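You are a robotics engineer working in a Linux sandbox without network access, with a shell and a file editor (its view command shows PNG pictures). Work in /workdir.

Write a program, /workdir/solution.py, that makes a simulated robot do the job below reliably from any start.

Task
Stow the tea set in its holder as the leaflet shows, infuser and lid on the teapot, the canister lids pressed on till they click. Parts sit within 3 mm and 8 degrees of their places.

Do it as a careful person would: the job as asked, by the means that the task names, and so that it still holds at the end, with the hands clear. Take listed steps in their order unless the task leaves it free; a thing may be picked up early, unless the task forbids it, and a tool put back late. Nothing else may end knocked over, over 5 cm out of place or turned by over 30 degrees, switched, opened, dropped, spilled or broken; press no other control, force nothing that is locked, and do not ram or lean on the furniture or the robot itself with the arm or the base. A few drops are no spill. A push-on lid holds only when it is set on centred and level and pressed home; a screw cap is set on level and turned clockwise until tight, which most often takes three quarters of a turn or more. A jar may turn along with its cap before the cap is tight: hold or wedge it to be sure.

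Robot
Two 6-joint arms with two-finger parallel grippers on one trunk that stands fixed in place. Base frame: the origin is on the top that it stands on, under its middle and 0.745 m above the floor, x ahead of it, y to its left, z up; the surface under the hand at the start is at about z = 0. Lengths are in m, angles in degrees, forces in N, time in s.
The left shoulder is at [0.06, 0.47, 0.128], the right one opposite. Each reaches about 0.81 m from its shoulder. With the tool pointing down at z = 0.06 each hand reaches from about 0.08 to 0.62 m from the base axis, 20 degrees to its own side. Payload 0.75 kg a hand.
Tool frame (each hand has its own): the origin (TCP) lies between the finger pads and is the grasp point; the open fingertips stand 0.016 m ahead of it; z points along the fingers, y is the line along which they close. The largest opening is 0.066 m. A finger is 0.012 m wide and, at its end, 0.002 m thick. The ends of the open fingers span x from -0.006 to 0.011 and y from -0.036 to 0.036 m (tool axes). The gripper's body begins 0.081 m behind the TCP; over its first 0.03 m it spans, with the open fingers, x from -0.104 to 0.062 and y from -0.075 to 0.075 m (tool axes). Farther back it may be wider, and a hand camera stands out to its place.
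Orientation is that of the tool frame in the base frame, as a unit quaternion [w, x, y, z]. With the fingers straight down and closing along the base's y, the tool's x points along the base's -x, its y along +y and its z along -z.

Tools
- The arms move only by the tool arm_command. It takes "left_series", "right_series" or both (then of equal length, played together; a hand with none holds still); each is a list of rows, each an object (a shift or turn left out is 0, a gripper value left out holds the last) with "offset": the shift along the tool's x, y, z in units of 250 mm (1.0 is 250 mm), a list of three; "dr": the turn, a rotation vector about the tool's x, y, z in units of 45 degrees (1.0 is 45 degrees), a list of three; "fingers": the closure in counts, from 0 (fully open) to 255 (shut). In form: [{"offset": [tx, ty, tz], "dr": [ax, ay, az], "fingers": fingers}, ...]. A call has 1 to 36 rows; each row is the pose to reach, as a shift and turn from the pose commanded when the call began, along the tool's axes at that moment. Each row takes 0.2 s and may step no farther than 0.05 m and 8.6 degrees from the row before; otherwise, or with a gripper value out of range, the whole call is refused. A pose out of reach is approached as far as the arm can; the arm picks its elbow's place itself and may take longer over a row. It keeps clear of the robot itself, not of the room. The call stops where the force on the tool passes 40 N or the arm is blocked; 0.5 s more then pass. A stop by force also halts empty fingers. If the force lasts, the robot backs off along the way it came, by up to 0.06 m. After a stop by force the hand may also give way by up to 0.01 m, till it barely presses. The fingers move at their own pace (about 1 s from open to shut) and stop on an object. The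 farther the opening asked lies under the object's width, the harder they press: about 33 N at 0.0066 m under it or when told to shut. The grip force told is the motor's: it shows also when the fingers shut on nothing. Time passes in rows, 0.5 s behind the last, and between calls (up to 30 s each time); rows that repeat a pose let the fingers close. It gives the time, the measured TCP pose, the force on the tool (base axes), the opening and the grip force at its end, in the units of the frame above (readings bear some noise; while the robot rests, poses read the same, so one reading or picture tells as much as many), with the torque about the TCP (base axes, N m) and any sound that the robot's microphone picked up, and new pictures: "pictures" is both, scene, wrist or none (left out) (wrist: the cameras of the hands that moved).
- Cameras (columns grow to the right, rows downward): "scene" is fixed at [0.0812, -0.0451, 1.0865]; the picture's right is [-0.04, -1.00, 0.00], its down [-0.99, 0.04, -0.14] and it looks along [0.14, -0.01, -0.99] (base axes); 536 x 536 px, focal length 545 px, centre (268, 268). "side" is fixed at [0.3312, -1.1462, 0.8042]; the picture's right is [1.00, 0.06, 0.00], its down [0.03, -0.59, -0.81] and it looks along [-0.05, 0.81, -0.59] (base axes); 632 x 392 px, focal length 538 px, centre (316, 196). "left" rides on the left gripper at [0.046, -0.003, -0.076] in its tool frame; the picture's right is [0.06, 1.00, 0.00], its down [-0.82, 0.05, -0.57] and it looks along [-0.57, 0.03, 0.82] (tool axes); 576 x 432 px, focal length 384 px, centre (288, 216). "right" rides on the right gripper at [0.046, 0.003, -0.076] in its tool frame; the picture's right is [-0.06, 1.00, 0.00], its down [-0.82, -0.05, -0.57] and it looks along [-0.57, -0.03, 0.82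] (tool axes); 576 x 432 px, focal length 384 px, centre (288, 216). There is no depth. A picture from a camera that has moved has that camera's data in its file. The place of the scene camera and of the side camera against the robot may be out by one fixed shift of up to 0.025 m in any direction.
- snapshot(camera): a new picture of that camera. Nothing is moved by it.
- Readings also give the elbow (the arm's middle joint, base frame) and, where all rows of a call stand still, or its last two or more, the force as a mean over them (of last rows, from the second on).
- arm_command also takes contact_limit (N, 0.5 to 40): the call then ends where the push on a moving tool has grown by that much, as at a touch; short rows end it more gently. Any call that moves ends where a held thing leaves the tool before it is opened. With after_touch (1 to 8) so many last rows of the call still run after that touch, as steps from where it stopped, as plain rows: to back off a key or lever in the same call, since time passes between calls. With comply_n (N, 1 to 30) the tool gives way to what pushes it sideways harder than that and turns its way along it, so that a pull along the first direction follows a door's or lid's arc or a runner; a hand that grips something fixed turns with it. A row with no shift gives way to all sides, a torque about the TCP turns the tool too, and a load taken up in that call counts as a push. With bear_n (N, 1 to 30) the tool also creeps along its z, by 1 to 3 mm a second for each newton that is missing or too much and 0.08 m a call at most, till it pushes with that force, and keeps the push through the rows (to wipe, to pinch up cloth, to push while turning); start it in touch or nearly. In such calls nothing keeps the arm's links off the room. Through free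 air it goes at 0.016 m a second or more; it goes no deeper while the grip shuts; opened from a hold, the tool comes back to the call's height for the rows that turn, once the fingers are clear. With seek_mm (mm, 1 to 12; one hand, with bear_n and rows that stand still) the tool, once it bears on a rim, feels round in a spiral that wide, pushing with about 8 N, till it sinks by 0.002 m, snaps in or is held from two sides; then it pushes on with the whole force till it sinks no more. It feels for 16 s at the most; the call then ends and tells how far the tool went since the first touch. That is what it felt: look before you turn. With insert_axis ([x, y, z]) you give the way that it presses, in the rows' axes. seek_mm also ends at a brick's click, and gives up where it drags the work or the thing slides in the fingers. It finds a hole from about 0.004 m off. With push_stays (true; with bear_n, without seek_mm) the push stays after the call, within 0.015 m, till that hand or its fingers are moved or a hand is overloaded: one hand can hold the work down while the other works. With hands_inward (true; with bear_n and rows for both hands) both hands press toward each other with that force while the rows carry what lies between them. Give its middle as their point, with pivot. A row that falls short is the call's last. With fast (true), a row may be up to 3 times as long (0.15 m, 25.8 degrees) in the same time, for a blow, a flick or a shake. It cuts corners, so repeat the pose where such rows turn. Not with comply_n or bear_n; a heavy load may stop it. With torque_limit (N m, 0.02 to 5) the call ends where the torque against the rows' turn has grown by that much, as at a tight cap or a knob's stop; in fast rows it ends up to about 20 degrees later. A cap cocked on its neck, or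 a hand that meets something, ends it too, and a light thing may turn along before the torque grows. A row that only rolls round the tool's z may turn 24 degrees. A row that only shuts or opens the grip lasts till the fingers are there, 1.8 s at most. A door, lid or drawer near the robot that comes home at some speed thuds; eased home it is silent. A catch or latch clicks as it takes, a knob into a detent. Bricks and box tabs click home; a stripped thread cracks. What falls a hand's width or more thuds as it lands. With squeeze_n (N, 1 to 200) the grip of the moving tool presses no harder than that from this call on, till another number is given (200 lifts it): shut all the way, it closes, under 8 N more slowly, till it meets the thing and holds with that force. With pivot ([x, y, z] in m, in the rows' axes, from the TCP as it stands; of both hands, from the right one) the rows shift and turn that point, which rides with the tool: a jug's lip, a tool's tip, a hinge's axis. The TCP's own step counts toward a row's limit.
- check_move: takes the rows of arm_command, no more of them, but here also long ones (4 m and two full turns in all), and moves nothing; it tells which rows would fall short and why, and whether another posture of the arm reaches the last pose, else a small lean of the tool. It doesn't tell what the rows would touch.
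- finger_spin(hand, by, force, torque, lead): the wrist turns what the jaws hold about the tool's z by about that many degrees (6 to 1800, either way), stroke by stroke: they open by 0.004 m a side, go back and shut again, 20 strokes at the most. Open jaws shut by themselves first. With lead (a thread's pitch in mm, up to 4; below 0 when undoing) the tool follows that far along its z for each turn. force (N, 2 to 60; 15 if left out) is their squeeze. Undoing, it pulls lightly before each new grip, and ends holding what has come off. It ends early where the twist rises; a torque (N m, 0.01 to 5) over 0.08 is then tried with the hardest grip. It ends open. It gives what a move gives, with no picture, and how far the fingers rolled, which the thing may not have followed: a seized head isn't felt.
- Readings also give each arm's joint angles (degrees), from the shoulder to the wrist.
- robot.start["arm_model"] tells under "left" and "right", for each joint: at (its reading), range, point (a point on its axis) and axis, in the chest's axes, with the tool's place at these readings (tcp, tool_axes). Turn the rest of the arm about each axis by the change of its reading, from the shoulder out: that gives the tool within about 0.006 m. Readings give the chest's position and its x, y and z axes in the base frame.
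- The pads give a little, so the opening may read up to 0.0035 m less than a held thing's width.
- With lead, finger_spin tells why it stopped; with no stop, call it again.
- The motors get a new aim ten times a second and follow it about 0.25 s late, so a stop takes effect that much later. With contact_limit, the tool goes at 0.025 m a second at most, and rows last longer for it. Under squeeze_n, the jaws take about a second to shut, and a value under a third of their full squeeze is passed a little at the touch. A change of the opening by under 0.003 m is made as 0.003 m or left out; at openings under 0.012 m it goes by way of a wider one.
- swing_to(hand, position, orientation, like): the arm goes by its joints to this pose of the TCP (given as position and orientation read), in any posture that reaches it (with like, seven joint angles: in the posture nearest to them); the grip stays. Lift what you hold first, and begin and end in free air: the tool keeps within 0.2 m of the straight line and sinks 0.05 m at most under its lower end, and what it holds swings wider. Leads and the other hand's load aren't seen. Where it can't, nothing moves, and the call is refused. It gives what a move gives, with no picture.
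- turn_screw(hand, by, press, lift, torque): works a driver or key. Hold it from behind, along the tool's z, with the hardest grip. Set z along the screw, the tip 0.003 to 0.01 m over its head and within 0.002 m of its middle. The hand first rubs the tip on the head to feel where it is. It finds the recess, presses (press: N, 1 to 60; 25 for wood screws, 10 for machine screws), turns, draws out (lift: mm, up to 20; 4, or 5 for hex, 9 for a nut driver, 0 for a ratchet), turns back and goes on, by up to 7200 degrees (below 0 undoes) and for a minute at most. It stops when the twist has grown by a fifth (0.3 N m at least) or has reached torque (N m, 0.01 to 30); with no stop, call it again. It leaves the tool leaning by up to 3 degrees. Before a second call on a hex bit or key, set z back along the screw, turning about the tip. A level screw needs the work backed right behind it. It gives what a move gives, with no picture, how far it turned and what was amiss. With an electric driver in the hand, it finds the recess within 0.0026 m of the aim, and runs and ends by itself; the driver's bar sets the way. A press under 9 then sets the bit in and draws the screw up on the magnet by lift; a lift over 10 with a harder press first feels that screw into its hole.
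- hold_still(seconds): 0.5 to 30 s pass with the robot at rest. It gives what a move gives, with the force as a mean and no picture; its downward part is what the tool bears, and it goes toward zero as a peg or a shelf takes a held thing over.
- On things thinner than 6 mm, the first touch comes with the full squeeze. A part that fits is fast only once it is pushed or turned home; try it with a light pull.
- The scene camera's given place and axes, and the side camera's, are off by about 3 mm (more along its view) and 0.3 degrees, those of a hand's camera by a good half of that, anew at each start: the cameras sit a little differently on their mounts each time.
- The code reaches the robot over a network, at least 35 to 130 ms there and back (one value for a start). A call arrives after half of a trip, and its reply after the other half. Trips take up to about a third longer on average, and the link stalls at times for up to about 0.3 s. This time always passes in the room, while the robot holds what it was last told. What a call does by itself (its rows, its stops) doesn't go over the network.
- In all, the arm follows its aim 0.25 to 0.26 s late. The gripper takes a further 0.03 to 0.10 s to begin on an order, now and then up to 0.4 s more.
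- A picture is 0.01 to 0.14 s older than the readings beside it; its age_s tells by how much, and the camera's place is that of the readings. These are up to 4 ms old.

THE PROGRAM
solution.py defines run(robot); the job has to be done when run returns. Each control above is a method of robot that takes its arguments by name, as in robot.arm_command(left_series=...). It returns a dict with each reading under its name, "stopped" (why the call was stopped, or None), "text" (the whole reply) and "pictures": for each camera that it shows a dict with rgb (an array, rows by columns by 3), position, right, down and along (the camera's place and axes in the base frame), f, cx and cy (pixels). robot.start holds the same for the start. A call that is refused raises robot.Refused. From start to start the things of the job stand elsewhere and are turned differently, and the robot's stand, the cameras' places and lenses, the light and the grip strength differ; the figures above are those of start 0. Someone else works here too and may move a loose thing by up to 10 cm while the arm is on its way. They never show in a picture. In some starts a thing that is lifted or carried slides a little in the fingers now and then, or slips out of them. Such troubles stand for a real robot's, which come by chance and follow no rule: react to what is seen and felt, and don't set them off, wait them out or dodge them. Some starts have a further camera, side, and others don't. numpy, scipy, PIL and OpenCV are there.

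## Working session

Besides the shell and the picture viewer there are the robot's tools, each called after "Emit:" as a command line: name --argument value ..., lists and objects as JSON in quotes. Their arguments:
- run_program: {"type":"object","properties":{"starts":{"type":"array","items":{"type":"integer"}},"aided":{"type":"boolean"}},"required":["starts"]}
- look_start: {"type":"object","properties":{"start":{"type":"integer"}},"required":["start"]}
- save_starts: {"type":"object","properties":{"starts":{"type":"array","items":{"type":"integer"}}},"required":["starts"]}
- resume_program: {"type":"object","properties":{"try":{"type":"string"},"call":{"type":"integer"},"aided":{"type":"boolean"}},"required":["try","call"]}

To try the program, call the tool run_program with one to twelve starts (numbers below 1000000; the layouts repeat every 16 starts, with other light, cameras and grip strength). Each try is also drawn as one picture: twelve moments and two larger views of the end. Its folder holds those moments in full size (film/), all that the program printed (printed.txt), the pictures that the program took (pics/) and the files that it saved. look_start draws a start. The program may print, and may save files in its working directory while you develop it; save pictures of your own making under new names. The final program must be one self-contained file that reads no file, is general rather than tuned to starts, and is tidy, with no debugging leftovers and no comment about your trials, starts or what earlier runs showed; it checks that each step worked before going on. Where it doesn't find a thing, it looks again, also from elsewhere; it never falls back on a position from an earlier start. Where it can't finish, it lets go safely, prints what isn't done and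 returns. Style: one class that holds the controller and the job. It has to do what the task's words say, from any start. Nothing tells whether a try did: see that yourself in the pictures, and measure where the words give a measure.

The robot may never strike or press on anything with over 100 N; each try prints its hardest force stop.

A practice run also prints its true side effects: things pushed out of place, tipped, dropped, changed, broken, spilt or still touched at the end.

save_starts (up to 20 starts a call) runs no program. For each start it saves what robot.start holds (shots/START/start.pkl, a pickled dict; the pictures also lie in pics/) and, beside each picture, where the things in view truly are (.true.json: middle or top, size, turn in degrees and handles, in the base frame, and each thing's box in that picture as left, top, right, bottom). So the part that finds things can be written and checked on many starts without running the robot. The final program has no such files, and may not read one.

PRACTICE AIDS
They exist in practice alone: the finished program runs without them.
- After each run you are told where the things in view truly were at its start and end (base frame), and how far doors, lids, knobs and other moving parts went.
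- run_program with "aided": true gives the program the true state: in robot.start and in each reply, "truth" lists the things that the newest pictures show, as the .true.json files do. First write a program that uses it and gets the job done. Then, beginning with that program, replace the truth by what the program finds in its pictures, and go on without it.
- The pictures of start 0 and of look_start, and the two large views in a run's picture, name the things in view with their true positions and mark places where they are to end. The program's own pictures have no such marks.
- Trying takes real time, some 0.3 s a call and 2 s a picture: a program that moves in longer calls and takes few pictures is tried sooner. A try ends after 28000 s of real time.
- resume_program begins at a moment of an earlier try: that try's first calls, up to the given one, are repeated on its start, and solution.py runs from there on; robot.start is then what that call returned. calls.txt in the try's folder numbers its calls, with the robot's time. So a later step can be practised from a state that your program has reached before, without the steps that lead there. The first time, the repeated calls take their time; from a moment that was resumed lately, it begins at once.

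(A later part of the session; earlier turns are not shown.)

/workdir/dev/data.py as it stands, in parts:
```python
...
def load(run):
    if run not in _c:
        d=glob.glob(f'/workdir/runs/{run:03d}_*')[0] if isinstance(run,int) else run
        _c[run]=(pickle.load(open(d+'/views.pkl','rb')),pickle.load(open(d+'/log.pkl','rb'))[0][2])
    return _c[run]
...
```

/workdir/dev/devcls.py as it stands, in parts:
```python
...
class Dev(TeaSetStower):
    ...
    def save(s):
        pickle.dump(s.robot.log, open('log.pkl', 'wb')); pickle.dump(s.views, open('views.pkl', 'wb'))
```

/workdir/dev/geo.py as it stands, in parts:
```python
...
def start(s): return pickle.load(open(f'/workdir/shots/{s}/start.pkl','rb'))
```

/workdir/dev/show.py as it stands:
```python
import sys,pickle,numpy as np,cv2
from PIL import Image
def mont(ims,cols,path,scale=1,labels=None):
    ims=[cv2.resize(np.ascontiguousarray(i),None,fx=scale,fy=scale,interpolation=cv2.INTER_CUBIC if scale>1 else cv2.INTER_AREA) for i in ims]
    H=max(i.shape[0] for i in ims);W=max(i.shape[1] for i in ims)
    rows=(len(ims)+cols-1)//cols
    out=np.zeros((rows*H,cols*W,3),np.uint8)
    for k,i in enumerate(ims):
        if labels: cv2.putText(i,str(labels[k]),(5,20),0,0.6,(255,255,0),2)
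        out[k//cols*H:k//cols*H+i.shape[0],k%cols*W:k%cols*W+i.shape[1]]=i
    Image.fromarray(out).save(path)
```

```bash
cd /workdir; cat src/i_job.py src/z_run.py; cat dev/build.py dev/devcls.py dev/x_all.py dev/x_drop.py dev/ed.py
```

```text
    # -------------------------------------------------------------------------------------- job

    def find(self, name):
        """A loose thing for this place, first one that is not standing on the table. A missing one is searched for."""
        kind = PLACES[name].kind
        for height in (0.2, 0.25, 0.16):
            if kind in self.missing():
                for thing in [thing for thing in self.loose_things() if thing.kind in self.surplus()]:
                    self.last_seen[kind] = thing.pose[:3, 3]
                    self.forget(thing)
            views = self.sweep(height, self.last_seen.get(kind))
            while kind in self.missing() and (view := next(views, None)):
                self.take_stock(view)
        if not self.loose_things(kind):
            raise Lost(f"the {kind} is nowhere to be seen")
        return min(self.loose_things(kind), key=lambda thing: (
            2 - thing.pose[1, 3] if stands_on_table(thing) else apart(thing.pose, self.seat_of(name))))

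    def recover(self):
        """After a setback: gets the arms in step, stands down what is still held and lifts the hands."""
        for arm in self.arms.values():
            if not arm.in_step:
                self.get_in_step(arm)
            if arm.held:
                self.set_fingers(arm, 0)
                arm.held.pose = self.tool(arm) @ arm.grip
                if arm.width < 0.4 * KINDS[arm.held.kind].width:
                    self.forget(arm.held)
                    arm.held = None
            if not arm.parked:
                with suppress(NoWay):
                    self.glide(arm, lifted(arm, self.tool(arm), np.clip(0.13 - self.tool(arm)[2, 3], 0.005, 0.06)))
            if arm.held:
                self.set_down(arm, self.spot_for_held(arm))

    def spot_for_held(self, arm):
        kind, room, grip = KINDS[arm.held.kind], self.room(), inv(arm.grip)
        for spot in self.free_spots(arm.held, SHOULDER[arm.hand] * (0, 0.5, 0) + (0.25, 0, 0)):
            turned = [spot @ standing(0, 0, 0, turn * DEG) for turn in range(0, 360, 20)]
            efforts = [self.effort(arm, room, stations(kind, pose, grip, HOVER), loose(kind)) for pose in turned]
            if min(efforts) < 4 + self.attempt:
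                return turned[np.argmin(efforts)]
        raise Setback(f"there is no room to set the {arm.held.kind} down")

    def stow(self, name):
        """Takes one part to its place, by way of a spot on the table where need be."""
        for _ in range(3):
            thing = self.find(name)
            plan = self.route(thing, name)
            self.trace("plan", name, thing, plan)
            here = self.rehearse(plan) if name == "tongs" and not plan.aside else plan.goal
            self.pick(plan.arm, thing, plan.grip)
            if not plan.aside:
                return self.put(plan.arm, name, plan.goal, here)
            self.set_down(plan.arm, plan.goal)
        raise Setback(f"the {name} gets no nearer to its place")

    def withdraw(self):
        for arm in self.arms.values():
            self.park(arm)

    def persist(self, step, *what):
        """Does a step, and after a setback recovers and tries again. Tells whether the step is done."""
        self.tried = []
        for self.attempt in range(10):
            try:
                if self.trouble:
                    self.recover()
                self.trouble = None
                step(*what)
                return True
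            except (Setback, self.robot.Refused) as setback:
                self.trace("setback", setback)
                self.trouble = setback
                if isinstance(setback, Lost):
                    break
        print(f"Gave up a step: {self.trouble}.")
        return False

    def undone(self):
        return [name for name in PLACES if not self.thing_at(name)]

    def uppermost(self):
        """The placed things with nothing on them, sorted by the hand that put them there."""
        covered = [PLACES[thing.place].on for thing in self.placed_things()]
        return sorted((thing for thing in self.placed_things() if thing.place not in covered),
                      key=lambda thing: thing.lookout[0].hand)

    def run(self):
        if self.persist(self.get_bearings):
            self.persist(self.survey)
            for _ in range(3):
                for name in self.undone():
                    if PLACES[name].on not in self.undone():
                        self.persist(self.stow, name)
                for thing in self.uppermost():
                    self.persist(self.review, thing)
                if not self.undone():
                    break
        self.persist(self.withdraw)
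        print(f"Not done: {', '.join(self.undone())}." if self.undone() else "The tea set is stowed.")

    def trace(self, *what):
        pass


def run(robot):
    TeaSetStower(robot).run()
import sys,glob
parts=[open(f).read() for f in sorted(glob.glob('/workdir/src/[a-y]_*.py'))]
extra=[open(f'/workdir/dev/{n}.py').read() for n in sys.argv[1:]]
open('/workdir/solution.py','w').write(''.join(parts)+('\n'.join(extra) if extra else open('/workdir/src/z_run.py').read()))

import pickle, time, traceback, os
from PIL import Image
np.set_printoptions(linewidth=200, suppress=True, precision=2)
def say(*a):
    with open('dbg.txt', 'a') as f: print(*a, file=f)
def d6(T, point=(0,0,0)): return np.r_[(carried(T, point) - point) * 1e3, vector_of(T[:3, :3]) / DEG].round(2)
class Spy:
    def __init__(s, robot): s.r = robot; s.start = robot.start; s.Refused = robot.Refused; s.log = [('start', {}, robot.start)]; s.truth = robot.start.get('truth'); s.t = 0; s.n = 0
    def __getattr__(s, name):
        def call(**kw):
            r = getattr(s.r, name)(**kw); s.n += 1; s.t = r.get('time', s.t)
            s.log.append((name, kw, {k: v for k, v in r.items() if k != 'pictures'}))
            if r.get('truth') is not None: s.truth = r['truth']
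            s.last = r
            extra = [l for l in r['text'].split('\n') if not l.startswith(('time', 'left_', 'right_', 'chest', 'left joints allow', 'right joints allow', 'stops so far')) and l.strip()]
            if name != 'snapshot' and extra: say('   #', s.n, name, ' | '.join(extra)[:400])
            return r
        return call
def draw(view,shape,pose,im=None,col=(255,0,0)):
    if im is None:
        im=np.clip((view.rgb/255.)**0.7*290,0,255).astype(np.uint8).copy(); im[(view.hidden>0)&(np.indices(view.hidden.shape).sum(0)%7==0)]=(120,0,120)
    px,n,_=outline_in(view,shape,pose,pose[:3,3]); s=in_sight(view,px)
    for p,ok in zip(px,s):
        if ok: cv2.circle(im,tuple(np.round((p-0.5)*16).astype(int)),14,col,-1,cv2.LINE_AA,4)
    return im
NAMES = {'clay teapot': 'teapot', 'tea infuser': 'infuser', 'tea pitcher': 'pitcher', 'black tea canister': 'black canister', 'gold tea canister': 'gold canister', 'pair of tea tongs': 'tongs'}
class Dev(TeaSetStower):
    def __init__(s, robot):
        s.views = {}; super().__init__(Spy(robot)); os.makedirs('dv', exist_ok=True)
    def look(s, arm):
        v = super().look(arm); v.n = s.robot.n; v.hand = arm.hand; v.width = arm.width; v.raw = s.robot.last['pictures'][arm.hand]['rgb']; v.im = None
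        s.views[v.n] = dict(pose=v.pose, tool=v.tool, width=v.width, rgb=v.raw, hand=arm.hand, held=arm.held and arm.held.kind, grip=arm.grip, holder=s.holder, leaflet=s.leaflet, truth=s.robot.truth, things=[(t.kind,t.pose,t.place) for t in s.things])
        return v
    def true(s, name):
        T = s.robot.truth or []; h = [t for t in T if 'holder' in t['name']]; t = [t for t in T if name in t['name']]
        if not h or not t: return ''
        Hd = standing(*h[0]['centre'][:2], 0, (h[0]['yaw'] + 90) * DEG); t = t[0]
        return 'TRUE %s yaw %.0f tilt %s' % (carried(inv(Hd), t['centre']) * 1e3 - (-96, 0, 32), t['yaw'] - h[0]['yaw'], t['tilt'])
    def keep(s, v): Image.fromarray(v.im).save(f'dv/{v.n:04d}.jpg', quality=88)
    def trace(s, what, *a):
        pre = f'{s.robot.n:4d} {s.robot.t:6.1f}'
        if what == 'thing':
            v, shape, fit, guess = a; v.im = draw(v, shape, fit.pose, v.im); s.keep(v)
            say(pre, 'thing sup %.2f n %d' % (fit.support, fit.seen), d6(inv(guess) @ fit.pose), 'tilt %.1f' % (tilt_of(fit.pose) / DEG))
        elif what == 'holder':
            v, fit, seat = a
            if fit:
                m = Record(**{**vars(v), 'hidden': v.hidden.copy()}); s.hide_things(m, s.things)
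                v.im = draw(m, holder_shape([t.place for t in s.things if t.place]), fit.pose, v.im, (0, 255, 0)); s.keep(v)
                say(pre, 'holder sup %.2f n %d' % (fit.support, fit.seen), d6(inv(s.holder) @ fit.pose, carried(inv(s.holder), seat[:3, 3])))
            else: say(pre, 'holder None')
        elif what == 'steer':
            arm, pts, tg = a; say(pre, 'steer', ((carried(s.tool(arm), pts) - tg) @ about_z(arm.joints[0])).ravel() * 1e3)
        elif what == 'gripped':
            arm, thing, grip = a; say(pre, 'gripped', thing.kind, 'w %.1f' % (arm.width * 1e3), d6(inv(thing.pose @ grip) @ s.tool(arm)))
        elif what == 'lowered':
            arm, here, level = a; T = s.tool(arm) @ arm.grip; say(pre, 'lowered to %.1f' % (level * 1e3), np.r_[(T - here)[:3, 3] @ about_z(arm.joints[0]) * 1e3, vector_of(T[:3, :3] @ here[:3, :3].T) @ about_z(arm.joints[0]) / DEG], 'F', s.robot.last[arm.hand + '_force'], 'w %.1f' % (arm.width * 1e3))
        elif what == 'laid':
            arm, pose = a; say(pre, 'laid', carried(inv(pose) @ s.tool(arm) @ arm.grip, TONGS_ENDS).ravel() * 1e3 - TONGS_ENDS.ravel() * 1e3, 'F', s.robot.last[arm.hand + '_force'], s.true('tongs'))
        elif what == 'stock':
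            v, new = a; im = None
            for t in s.loose_things(): im = draw(v, KINDS[t.kind].shape, t.pose, im)
            if im is not None: v.im = im; s.keep(v)
            s.views[v.n]['sweep'] = True
            say(pre, 'stock', v.hand, [(t.kind, *(t.pose[:2, 3] * 1e3).round().astype(int).tolist(), round(t.evidence)) for t in new], 'missing', sum(s.missing().values()))
        elif what == 'plan':
            name, t, p = a; say(pre, '===== PLAN', name, t.pose[:3, 3] * 1e3, p.arm.hand, 'effort %.1f lean %.0f' % (p.effort, np.arccos(-p.grip[2, 2]) / DEG), 'ASIDE %s' % p.goal[:2, 3] if p.aside else '', 'cpu %.0f' % time.process_time())
        elif what == 'seated': say(pre, 'SEATED', a[0], d6(a[1]), 'tilt %.1f' % (tilt_of(a[1]) / DEG), s.true('tongs') if a[0] == 'tongs' else '')
        elif what == 'pressed': say(pre, 'pressed', a[1], 'F', s.robot.last[a[0].hand + '_force'])
        elif what == 'setback': say(pre, 'SETBACK', a[0])
        else: say(pre, what, *a)
    def get_bearings(s):
        super().get_bearings()
        say('holder', s.holder[:2, 3] * 1e3, yaw_of(s.holder) / DEG, 'leaflet', s.leaflet[:2, 3], s.leaflet_half)
        for arm in s.arms.values(): say(arm.hand, len(arm.sights), arm.error[:6] / DEG, arm.error[12:15] * 1e3, 'fr', arm.friction / DEG)
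    def from_truth(s):
        s.things = []
        for t in s.robot.truth:
            if 'holder' in t['name']: s.holder = standing(*t['centre'][:2], 0, (t['yaw'] + 90) * DEG); continue
            k = NAMES.get(t['name'], t['name']); pose = standing(*t['centre'][:2], 0, t['yaw'] * DEG if KINDS[k].turns else 0)
            s.things.append(Record(kind=k, pose=pose, place=None))
        s.leaflet, s.leaflet_half = standing(0.51, s.holder[1, 3]), 0.25
        s.left_wall = max(NEAREST_LEFT_WALL, max(t.pose[1, 3] for t in s.things) + 0.135)
    def save(s):
        pickle.dump(s.robot.log, open('log.pkl', 'wb')); pickle.dump(s.views, open('views.pkl', 'wb'))

def run(robot):
    s = Dev(robot)
    try: s.run()
    except Exception: say(traceback.format_exc()); print(traceback.format_exc())
    finally: s.save()

def run(robot):
    s = Dev(robot); rng = np.random.default_rng(int(abs(robot.start['left_position'][0]) * 1e4)); marks = []
    try:
        s.persist(s.get_bearings); s.persist(s.survey)
        for name in ('teapot', 'black canister', 'aroma cup 1', 'tasting cup 2'): s.persist(s.stow, name)
        kinds = ['aroma cup', 'tasting cup', 'infuser', 'teapot lid', 'pitcher', 'gold canister', 'black lid', 'gold lid', 'aroma cup', 'tasting cup', 'tongs', 'aroma cup']
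        for k in kinds:
            try:
                if s.trouble: s.recover(); s.trouble = None
                ts = [t for t in s.loose_things(k) if stands_on_table(t) and not hasattr(t, 'dropped')]
                if not ts: continue
                t = ts[0]; s.tried = []; on = rng.random() < 0.4
                spots = [s.holder @ standing(rng.uniform(-.1, .03), rng.uniform(-.14, .14), 0.03, rng.uniform(0, 6.3)) for _ in range(12)] if on else list(itertools.islice(s.free_spots(t, np.array([rng.uniform(.15, .4), np.sign(t.pose[1, 3]) * 0.27, 0])), 12))
                spots = [p for p in spots if clearance(s.room(t), p[None, :3, 3] + 0.03 * UP)[0] > 0.028]
                plans = [s.plan(t, t.pose, raised(spot, 0.035), 0) for spot in spots[:6]]
                p = min(plans, key=lambda p: p.effort)
                if not np.isfinite(p.effort): continue
                s.pick(p.arm, t, p.grip); arm = p.arm
                for _ in range(20):
                    tool = p.goal @ inv(arm.grip); ang = rng.uniform(5, 45) * rng.choice([-1, 1]) if k != 'tongs' else 35
                    tool = twisted(tool, np.r_[0, 0, 0, ang * DEG * tool[:3, 1 if k != 'tongs' else 0]], tool[:3, 3])
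                    if s.effort(arm, s.room(), [tool], FULL_OPENING) < 10: break
                else: tool = p.goal @ inv(arm.grip)
                s.travel(arm, tool); s.set_fingers(arm, FULL_OPENING); t.pose = s.tool(arm) @ arm.grip; arm.held = None; s.forget(t)
                s.glide(arm, lifted(arm, s.tool(arm), 0.04)); s.robot.hold_still(seconds=2)
                ns = []
                for view, _ in zip(s.sweep(0.2, t.pose[:3, 3]), range(2)): ns.append(view.n)
                tr = [x for x in s.robot.truth if NAMES.get(x['name'], x['name']) == k]
                tr = min(tr, key=lambda x: norm(x['centre'] - t.pose[:3, 3])) if tr else None
                say('DROP', k, 'on holder' if on else 'on table', 'ang %.0f' % ang, t.pose[:3, 3] * 1e3, tr and (tr['centre'], tr['tilt']), ns)
                marks.append((k, ns, t.pose, tr))
                c = np.array(tr['centre']) if tr else t.pose[:3, 3] * (1, 1, 0)
                s.things.append(Record(kind='tongs' if k == 'tongs' else 'teapot', pose=frame(c - 0.02 * UP, about_z(tr['yaw'] * DEG if tr else 0)), place=None, dropped=True, evidence=1e3))
            except (Setback, s.robot.Refused) as e: say('SETBACK', e); s.trouble = e
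        s.withdraw()
    except Exception: say(traceback.format_exc()); print(traceback.format_exc())
    finally: s.save(); pickle.dump(marks, open('marks.pkl', 'wb'))
def sub(f,a,b,n=1):
    s=open('/workdir/src/'+f).read(); assert s.count(a)>=1,(f,a); assert n is None or s.count(a)==n,(f,a,s.count(a)); open('/workdir/src/'+f,'w').write(s.replace(a,b))
def cut(f,a,b,new):
    "replace from the start of a up to (not including) the start of b"
    s=open('/workdir/src/'+f).read(); i=s.index(a); j=s.index(b,i) if b else len(s); open('/workdir/src/'+f,'w').write(s[:i]+new+s[j:])
G,S,X,K,R,F,C,H,J='a_geometry.py b_shapes.py c_edges.py d_kinds.py e_room.py f_finding.py g_class.py h_handling.py i_job.py'.split()
```

```bash
cd /workdir; ls runs | tail -12; ls runs/025_start21; grep -n -i -E "blocked|SETBACK|lean" runs/025_start21/dbg.txt | cut -c1-420 | head -30; cat runs/025_start21/printed.txt | head
```

```text
022_start26
022_start27
022_start28
023_start17
023_start18
024_start16
024_start19
024_start20
025_start21
025_start22
025_start23
025_start24
calls.txt
dbg.txt
dv
film
film.png
log.pkl
marks.pkl
pics
printed.txt
solution.py
views.pkl
23:  75  149.1 ===== PLAN teapot [208.18 429.39   0.27] left effort 8.3 lean 10 ASIDE [ 0.12 -0.09] cpu 26
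43:  95  194.2 ===== PLAN teapot [114.65 -89.13   0.49] right effort 2.4 lean 10  cpu 30
47: 101  210.7 SETBACK the teapot is not where it was
49: 104  218.6 ===== PLAN teapot [ 118.11 -182.01    0.27] right effort 2.6 lean 10  cpu 34
68: 128  257.6 ===== PLAN black canister [ 181.7  -259.35   -0.43] right effort 4.3 lean 25  cpu 36
89: 154  297.5 ===== PLAN aroma cup 1 [421.23 146.21  -0.09] left effort 1.9 lean 18  cpu 39
111: 182  339.1 ===== PLAN tasting cup 2 [110.78 192.85   0.51] right effort 4.5 lean 25  cpu 40
149:   # 263 arm_command the left upper arm leant on something, up to 44 N | hardest press of base, trunk or arm so far: 44 N | stopped in row 7 (left hand): the arm was blocked (upper arm on something outside); the commanded pose is now the measured one
150:SETBACK the left arm was stopped: stopped in row 7 (left hand): the arm was blocked (upper arm on something outside); the commanded pose is now the measured one
151:   # 264 swing_to the left upper arm leant on something, up to 5 N | hardest press of base, trunk or arm so far: 44 N
152:   # 265 arm_command the left upper arm leant on something, up to 28 N | hardest press of base, trunk or arm so far: 44 N
153:   # 266 arm_command the left upper arm leant on something, up to 32 N | hardest press of base, trunk or arm so far: 44 N
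```

```bash
cd /workdir; cat dev/t35.py; cat dev/sb.sh; cat dev/mv.py; cat dev/t34.py; ls shots | head -40
```

```text
from data import *
import sys,time
from multiprocessing import Pool
def job(a):
    d,k,ns,P,tr=a; vs=[]
    for n in ns:
        v=view(d,n); D=v.d; s=TeaSetStower.__new__(TeaSetStower); s.leaflet=D['leaflet']; s.holder=D['holder']
        s.things=[Record(kind=a,pose=b,place=c) for a,b,c in D['things']]
        vs.append(s.without_known(v))
    v=vs[0]; t0=time.time(); pk=list(strange_spots(v,s.holder))[:4]; c=np.array(tr['centre']) if tr else P[:3,3]
    res=[fit_stray(v,k,p) for p in pk]
    if not res: return f'{d[-7:]} {k} no peaks',np.zeros((160,160,3),np.uint8)
    F=min(res,key=lambda F:norm((middle_of(k,F[-1].pose)-c)[:2])); f=F[-1]; m=middle_of(k,f.pose)
    txt='%s %-13s %d'%(d[-2:],k,ns[0])+' '+' '.join('%s%.2f/%.0f'%('*'*(r is F),r[-1].support,evidence(r[-1])) for r in res)+' tilt %.0f'%(tilt_of(f.pose)/DEG)+' %s'%(tr and tr['tilt'])+' err %s'%((m-c)*1e3).round()+' alt '+' '.join('%.0f:%.0f'%(tilt_of(g.pose)/DEG,evidence(g)) for g in F[-2::-1] if abs(tilt_of(g.pose)-tilt_of(f.pose))>0.3)
    im=draw(v,KINDS[k].shape,f.pose,scale=1)
    im=crop(v,frame(c),im,1,80,0).copy(); cv2.putText(im,f'{d[-2:]}:{ns[0]}',(2,12),0,0.4,(255,255,0)); return txt,im
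A=[(d,*m) for d in sorted(glob.glob('/workdir/runs/'+sys.argv[1]+'*')) for m in pickle.load(open(d+'/marks.pkl','rb'))]
cv2.setNumThreads(1)
R=Pool(2).map(job,A,1); tiles=[r[1] for r in R]; print('\n'.join(r[0] for r in R))
while len(tiles)%10: tiles.append(0*tiles[0])
from PIL import Image
Image.fromarray(np.vstack([np.hstack(tiles[i:i+10]) for i in range(0,len(tiles),10)])).save('/workdir/v/a.png')
for d in /workdir/runs/$1*; do echo "== ${d##*/}"; grep -E "SETBACK|#|Trace" $d/dbg.txt | grep -v "heard: snap$" | cut -c1-${2:-190} | awk '{k=$0; sub(/^ *[0-9#]+ +[0-9.]+ /,"",k); k=substr(k,1,45); c[k]++; if(c[k]<=2) print}' ; done
import sys
from PIL import Image,ImageDraw
fs=sys.argv[1:]; cols=min(3,len(fs)); W=Image.new('RGB',(576*cols,432*((len(fs)+cols-1)//cols)))
for i,f in enumerate(fs):
    r,n=f.split(':'); import glob
    im=Image.open(glob.glob(f'/workdir/runs/{r}/dv/{int(n):04d}.jpg')[0]); ImageDraw.Draw(im).text((4,4),f,fill=(255,255,0)); W.paste(im,((i%cols)*576,(i//cols)*432))
W.save('/workdir/v/a.png')
from data import *
import sys
run=int(sys.argv[1]) if sys.argv[1].isdigit() else '/workdir/runs/'+sys.argv[1]
V,st=load(run); ns=[int(a) for a in sys.argv[2:]]
from PIL import Image,ImageDraw
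W=Image.new('RGB',(576*3,432*((len(ns)+2)//3)))
for i,n in enumerate(ns):
    im=Image.fromarray(np.clip((V[n]['rgb']/255.)**0.7*290,0,255).astype(np.uint8)); ImageDraw.Draw(im).text((4,4),str(n),fill=(255,255,0)); W.paste(im,((i%3)*576,(i//3)*432))
W.save('/workdir/v/a.png')
0
1
10
11
12
13
14
15
2
3
4
5
6
7
8
9
```

```bash
cd /workdir; sed -n 140,162p runs/025_start21/dbg.txt | cut -c1-220; cat dev/data.py | head -40; python - <<'E'
import pickle,numpy as np
np.set_printoptions(linewidth=200,suppress=True,precision=3)
L=pickle.load(open('/workdir/runs/025_start21/log.pkl','rb'))
for i in range(258,272):
    n,kw,r=L[i]
    if 'left_joint angles' in r: print(i,n,r['left_joint angles'],r['left_elbow'],r['left_position'])
E
```

```text
 235  424.4 steer [ 0.66 -0.53  1.21]
 238  429.5 gripped tasting cup w 46.7 [ 2.2  -0.6   2.85 -0.05  0.39 -0.01]
 240  431.3 thing sup 0.77 n 97 [ 0.52 -1.02 -0.16  0.04 -0.31 -0.  ] tilt 0.2
DROP tasting cup on table ang 10 [319.93 213.75  36.52] ([0.32, 0.215, 0.018], 0) [246, 248]
 252  450.8 thing sup 0.81 n 131 [-1.13  0.74  0.6   0.02  0.02  0.  ] tilt 0.1
 255  453.9 thing sup 0.78 n 132 [ 0.09  0.15 -0.06  0.01 -0.02 -0.  ] tilt 0.0
 255  453.9 steer [ 0.7  -0.53  0.61]
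 258  458.3 gripped infuser w 39.1 [ 0.74  1.05  0.94 -0.29 -0.07 -0.11]
 260  460.1 thing sup 0.81 n 121 [ 0.23 -0.53 -0.2  -0.31 -0.2  -0.  ] tilt 0.5
   # 263 arm_command the left upper arm leant on something, up to 44 N | hardest press of base, trunk or arm so far: 44 N | stopped in row 7 (left hand): the arm was blocked (upper arm on something outside); the commande
SETBACK the left arm was stopped: stopped in row 7 (left hand): the arm was blocked (upper arm on something outside); the commanded pose is now the measured one
   # 264 swing_to the left upper arm leant on something, up to 5 N | hardest press of base, trunk or arm so far: 44 N
   # 265 arm_command the left upper arm leant on something, up to 28 N | hardest press of base, trunk or arm so far: 44 N
   # 266 arm_command the left upper arm leant on something, up to 32 N | hardest press of base, trunk or arm so far: 44 N
 267  472.0 thing sup 0.73 n 81 [-2.11  0.24  0.66 -0.01 -0.02  0.  ] tilt 0.0
   # 268 arm_command hardest press of base, trunk or arm so far: 44 N
   # 269 arm_command hardest press of base, trunk or arm so far: 44 N
 270  475.2 thing sup 0.76 n 80 [ 0.32  0.16  0.38  0.01 -0.02  0.  ] tilt 0.0
 270  475.2 steer [ 0.66 -0.11  0.58]
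   # 271 arm_command hardest press of base, trunk or arm so far: 44 N
   # 272 arm_command hardest press of base, trunk or arm so far: 44 N
   # 273 arm_command hardest press of base, trunk or arm so far: 44 N
 273  479.7 gripped teapot lid w 12.5 [ 0.69  0.99  0.11 -0.1   0.13  0.23]
from refine import *
from show import mont
import glob
_c={}
def load(run):
    if run not in _c:
        d=glob.glob(f'/workdir/runs/{run:03d}_*')[0] if isinstance(run,int) else run
        _c[run]=(pickle.load(open(d+'/views.pkl','rb')),pickle.load(open(d+'/log.pkl','rb'))[0][2])
    return _c[run]
def view(run,n,mask=True):
    V,st=load(run); d=V[n]; p=st['pictures'][d['hand']]
    v=make_view(dict(rgb=d['rgb'],f=p['f'],cx=p['cx'],cy=p['cy']),d['pose']); v.tool=d['tool']; v.d=d; v.width=d['width']
    if mask:
        for part in (FINGER_BLADE,FINGER_BASE):
            for pts in on_fingers(part,d['width']): hide(v,carried(v.tool,pts),4)
    return v
def rect(v,P,xr=(-36,36),zr=(-6,66),res=10,axis=None):
    eye=carried(inv(P),v.pose[:3,3]); d=unit(eye[:2]); side=np.array([-d[1],d[0],0]) if axis is None else np.array(axis,float)
    xs=np.arange(xr[0],xr[1],1/res)+0.5/res; zs=np.arange(zr[1],zr[0],-1/res)-0.5/res
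    pts=(xs[None,:,None]*side+zs[:,None,None]*UP)*MM
    uv=project(v,carried(P,pts)); im=cv2.remap(v.rgb,(uv-0.5).astype(np.float32),None,cv2.INTER_CUBIC)
    lo,hi=np.percentile(im,[1,99.8]); im=np.clip((im-lo)/(hi-lo),0,1)**0.7*255; im=im.astype(np.uint8).copy()
    for x in range(-100,101,5):
        for z in range(-10,71,5):
            p=(int((x-xr[0])*res),int((zr[1]-z)*res)); cv2.circle(im,p,2 if x%10==0 and z%10==0 else 1,(255,255,0) if x and z else (0,255,0),-1)
    return im
258 arm_command [50.3, -2.0, 0.0, 130.2, -3.1, 50.1, 6.3] [0.091, 0.432, 0.43] [0.2522, 0.2513, 0.0452]
259 arm_command [50.4, -5.1, 0.0, 128.0, -2.8, 55.3, 6.2] [0.081, 0.445, 0.4318] [0.2517, 0.2508, 0.0703]
261 arm_command [56.1, -20.4, 0.0, 141.3, -1.9, 46.6, -3.7] [0.0331, 0.511, 0.43] [0.2047, 0.2636, 0.0813]
262 arm_command [56.5, -20.6, 0.0, 141.5, -2.0, 46.3, -3.7] [0.0317, 0.5122, 0.4299] [0.2034, 0.2624, 0.0813]
263 arm_command [56.5, -22.6, 0.0, 136.4, -1.7, 55.0, -3.7] [0.027, 0.521, 0.4279] [0.2039, 0.2619, 0.1108]
264 swing_to [56.5, -22.6, 0.0, 136.5, -1.7, 55.0, -3.7] [0.0273, 0.52, 0.4281] [0.2037, 0.2622, 0.1105]
265 arm_command [56.5, -22.6, 0.0, 134.3, -1.7, 59.1, -3.7] [0.0273, 0.52, 0.4281] [0.2024, 0.2635, 0.1203]
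266 arm_command [29.6, 20.6, 0.0, 89.9, -2.8, 67.5, 0.0] [0.1999, 0.39, 0.3879] [0.455, 0.2556, 0.0832]
268 arm_command [29.6, 20.8, 0.0, 89.5, -2.8, 68.0, 0.0] [0.2008, 0.39, 0.387] [0.4554, 0.2559, 0.0834]
269 arm_command [29.4, 22.9, 0.0, 92.1, -2.4, 63.0, -0.1] [0.2101, 0.3859, 0.3812] [0.4562, 0.2549, 0.055]
271 arm_command [29.4, 24.5, 0.0, 93.5, -2.5, 60.1, -0.1] [0.216, 0.3822, 0.376] [0.4561, 0.2556, 0.0361]
```

View /workdir/runs/025_start21/film.png

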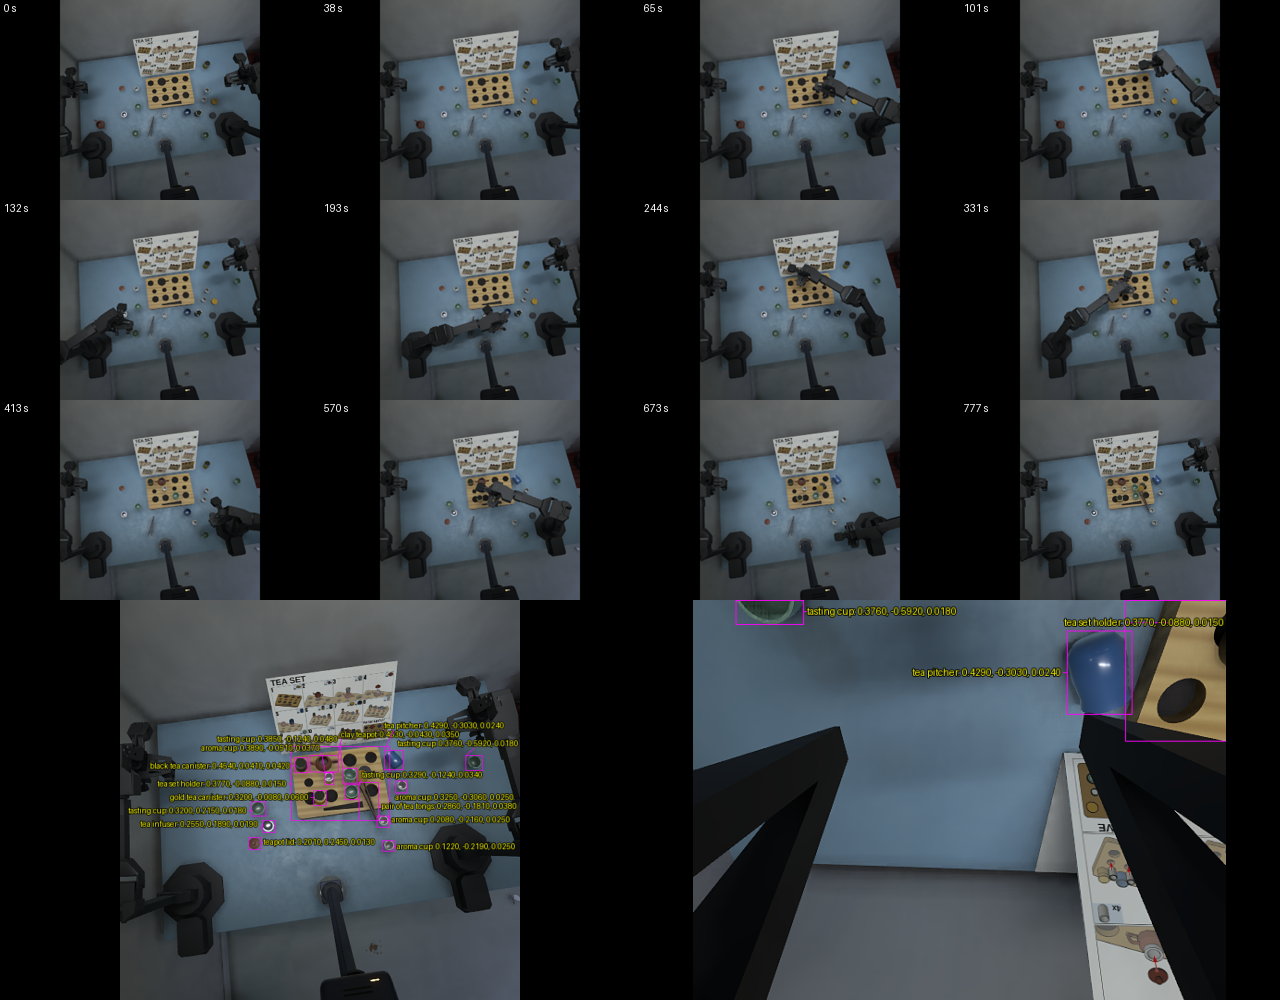

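```bash
cd /workdir; ls runs/025_start21/film runs/025_start21/pics | head -30; python - <<'E'
import pickle,numpy as np
from PIL import Image
ims=[]
for s in (5,0,3,9):
    st=pickle.load(open(f'/workdir/shots/{s}/start.pkl','rb'))
    ims.append((st['pictures']['scene']['rgb']/255.)**0.6*255)
Image.fromarray(np.vstack([np.hstack(ims[:2]),np.hstack(ims[2:])]).astype(np.uint8)).save('/workdir/v/a.png')
E
```

```text
runs/025_start21/film:
00_0s.png
01_38s.png
02_65s.png
03_101s.png
04_132s.png
05_193s.png
06_244s.png
07_331s.png
08_413s.png
09_570s.png
10_673s.png
11_777s.png

runs/025_start21/pics:
000_left.json
000_left.png
000_right.json
000_right.png
000_scene.json
000_scene.png
000_side.json
000_side.png
006_scene.json
006_scene.png
008_left.json
008_left.png
011_left.json
011_left.png
013_left.json
```

View /workdir/v/a.png

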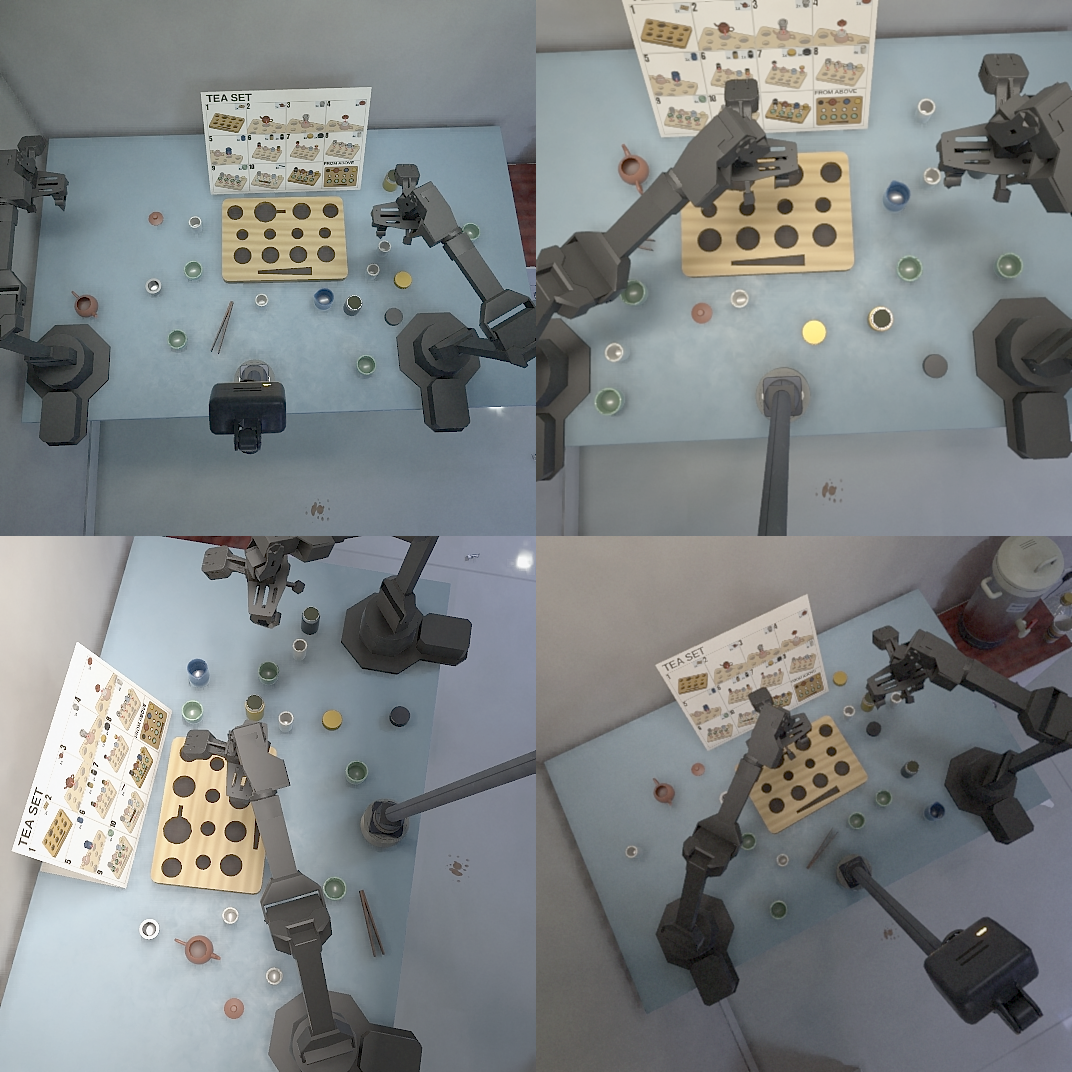

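```bash
cd /workdir; for d in runs/0*; do [ -f $d/dbg.txt ] && awk -v d=${d##*/} '/PLAN/{p=$5" "$6} /#.*left the tool/{print d, p, $2}' $d/dbg.txt; done; echo; for d in runs/0*; do [ -f $d/dbg.txt ] && echo -n "${d##*/}:$(grep -c -E 'gripped' $d/dbg.txt) "; done
```

```text
014_start13  127
022_start17 tongs [153.66 610
022_start18 tasting cup 525
024_start16 tongs [ 407

004_start13:0 005_start8:0 006_start13:0 007_start13:1 008_start13:1 009_start13:2 014_start13:4 015_start13:6 016_start13:2 017_start12:0 017_start9:0 018_start12:0 018_start9:0 019_start13:19 020_start0:28 020_start1:27 020_start2:26 020_start3:20 020_start4:29 020_start5:18 021_start10:16 021_start11:17 021_start12:6 021_start14:18 021_start6:19 021_start7:18 021_start8:20 021_start9:20 022_start15:22 022_start16:20 022_start17:22 022_start18:20 022_start19:21 022_start26:17 022_start27:17 022_start28:19 023_start17:0 023_start18:0 024_start16:13 024_start19:15 024_start20:16 025_start21:17 025_start22:13 025_start23:15 025_start24:15 
```

```bash
cd /workdir; diff -rq src src_022 | head; cp -r src src_025; grep -n "kind\.width\|kind\.tip\|KINDS\[.*\]\.width\|wide(\|loose(\|\.turns" src/*.py | cut -c1-170
```

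```text
Files src/a_geometry.py and src_022/a_geometry.py differ
Files src/b_shapes.py and src_022/b_shapes.py differ
Files src/d_kinds.py and src_022/d_kinds.py differ
Files src/e_room.py and src_022/e_room.py differ
Files src/f_finding.py and src_022/f_finding.py differ
Files src/g_class.py and src_022/g_class.py differ
Files src/h_handling.py and src_022/h_handling.py differ
Files src/i_job.py and src_022/i_job.py differ
src/e_room.py:88:    return frame((kind.tip + 0.006 * np.cos(lean) + 0.005 * abs(np.sin(lean))) * UP - rotation @ PAD, rotation)
src/e_room.py:114:def wide(kind):
src/e_room.py:115:    return min(kind.width + 0.016, FULL_OPENING)
src/e_room.py:118:def loose(kind):
src/e_room.py:119:    return min(kind.width + 0.009, FULL_OPENING)
src/f_finding.py:122:    if not kind.turns:
src/h_handling.py:36:            grips = [grip_on(kind, turn * DEG, lean * DEG) for turn in kind.turns or range(0, 360, 15)]
src/h_handling.py:37:            taking = np.array([self.effort(arm, rooms[0], stations(kind, start, grip, 0.03), wide(kind)) for grip in grips])
src/h_handling.py:40:            leaving = np.array([self.effort(arm, rooms[1], stations(kind, goal, grip, depth + HOVER), loose(kind))
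src/h_handling.py:42:            first, last = (np.argmin(taking + leaving),) * 2 if kind.turns else (taking.argmin(), leaving.argmin())
src/h_handling.py:58:            yield from (standing(*spot, turn * DEG) for turn in (range(0, 360, 60) if kind.turns else (0,)))
src/h_handling.py:92:        fit = fit_edges(view, kind.shape, guess, spread if kind.turns else (*spread[:5], 0), pivot, reach=5, restarts=12)
src/h_handling.py:126:        self.set_fingers(arm, wide(kind))
src/h_handling.py:137:        if abs(arm.width - kind.width) > 0.0065:
src/h_handling.py:138:            self.set_fingers(arm, wide(kind))
src/h_handling.py:142:        arm.grip[1, 3] -= carried(arm.grip, (0, 0, kind.tip))[1]
src/h_handling.py:169:                self.drive(arm, [arm.joints + 0.7 * self.turns_for(arm, [3, 4, 5][:1 + len(points)], points, targets, gauges)])
src/h_handling.py:218:        turns = self.turns_for(arm, [3, 4, 5], carried(arm.grip, TONGS_ENDS), ends, here[:3, :2])
src/h_handling.py:243:            if hand_clearance(self.room(*self.beneath(seat)), arm.hand, tool, joints, loose(kind)) < -1.5 * MM:
src/h_handling.py:275:        self.set_fingers(arm, loose(kind))
src/h_handling.py:308:        turn = abs(yaw_of(miss)) if KINDS[thing.kind].turns else 0
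src/i_job.py:28:                if arm.width < 0.4 * KINDS[arm.held.kind].width:
src/i_job.py:41:            efforts = [self.effort(arm, room, stations(kind, pose, grip, HOVER), loose(kind)) for pose in turned]
```

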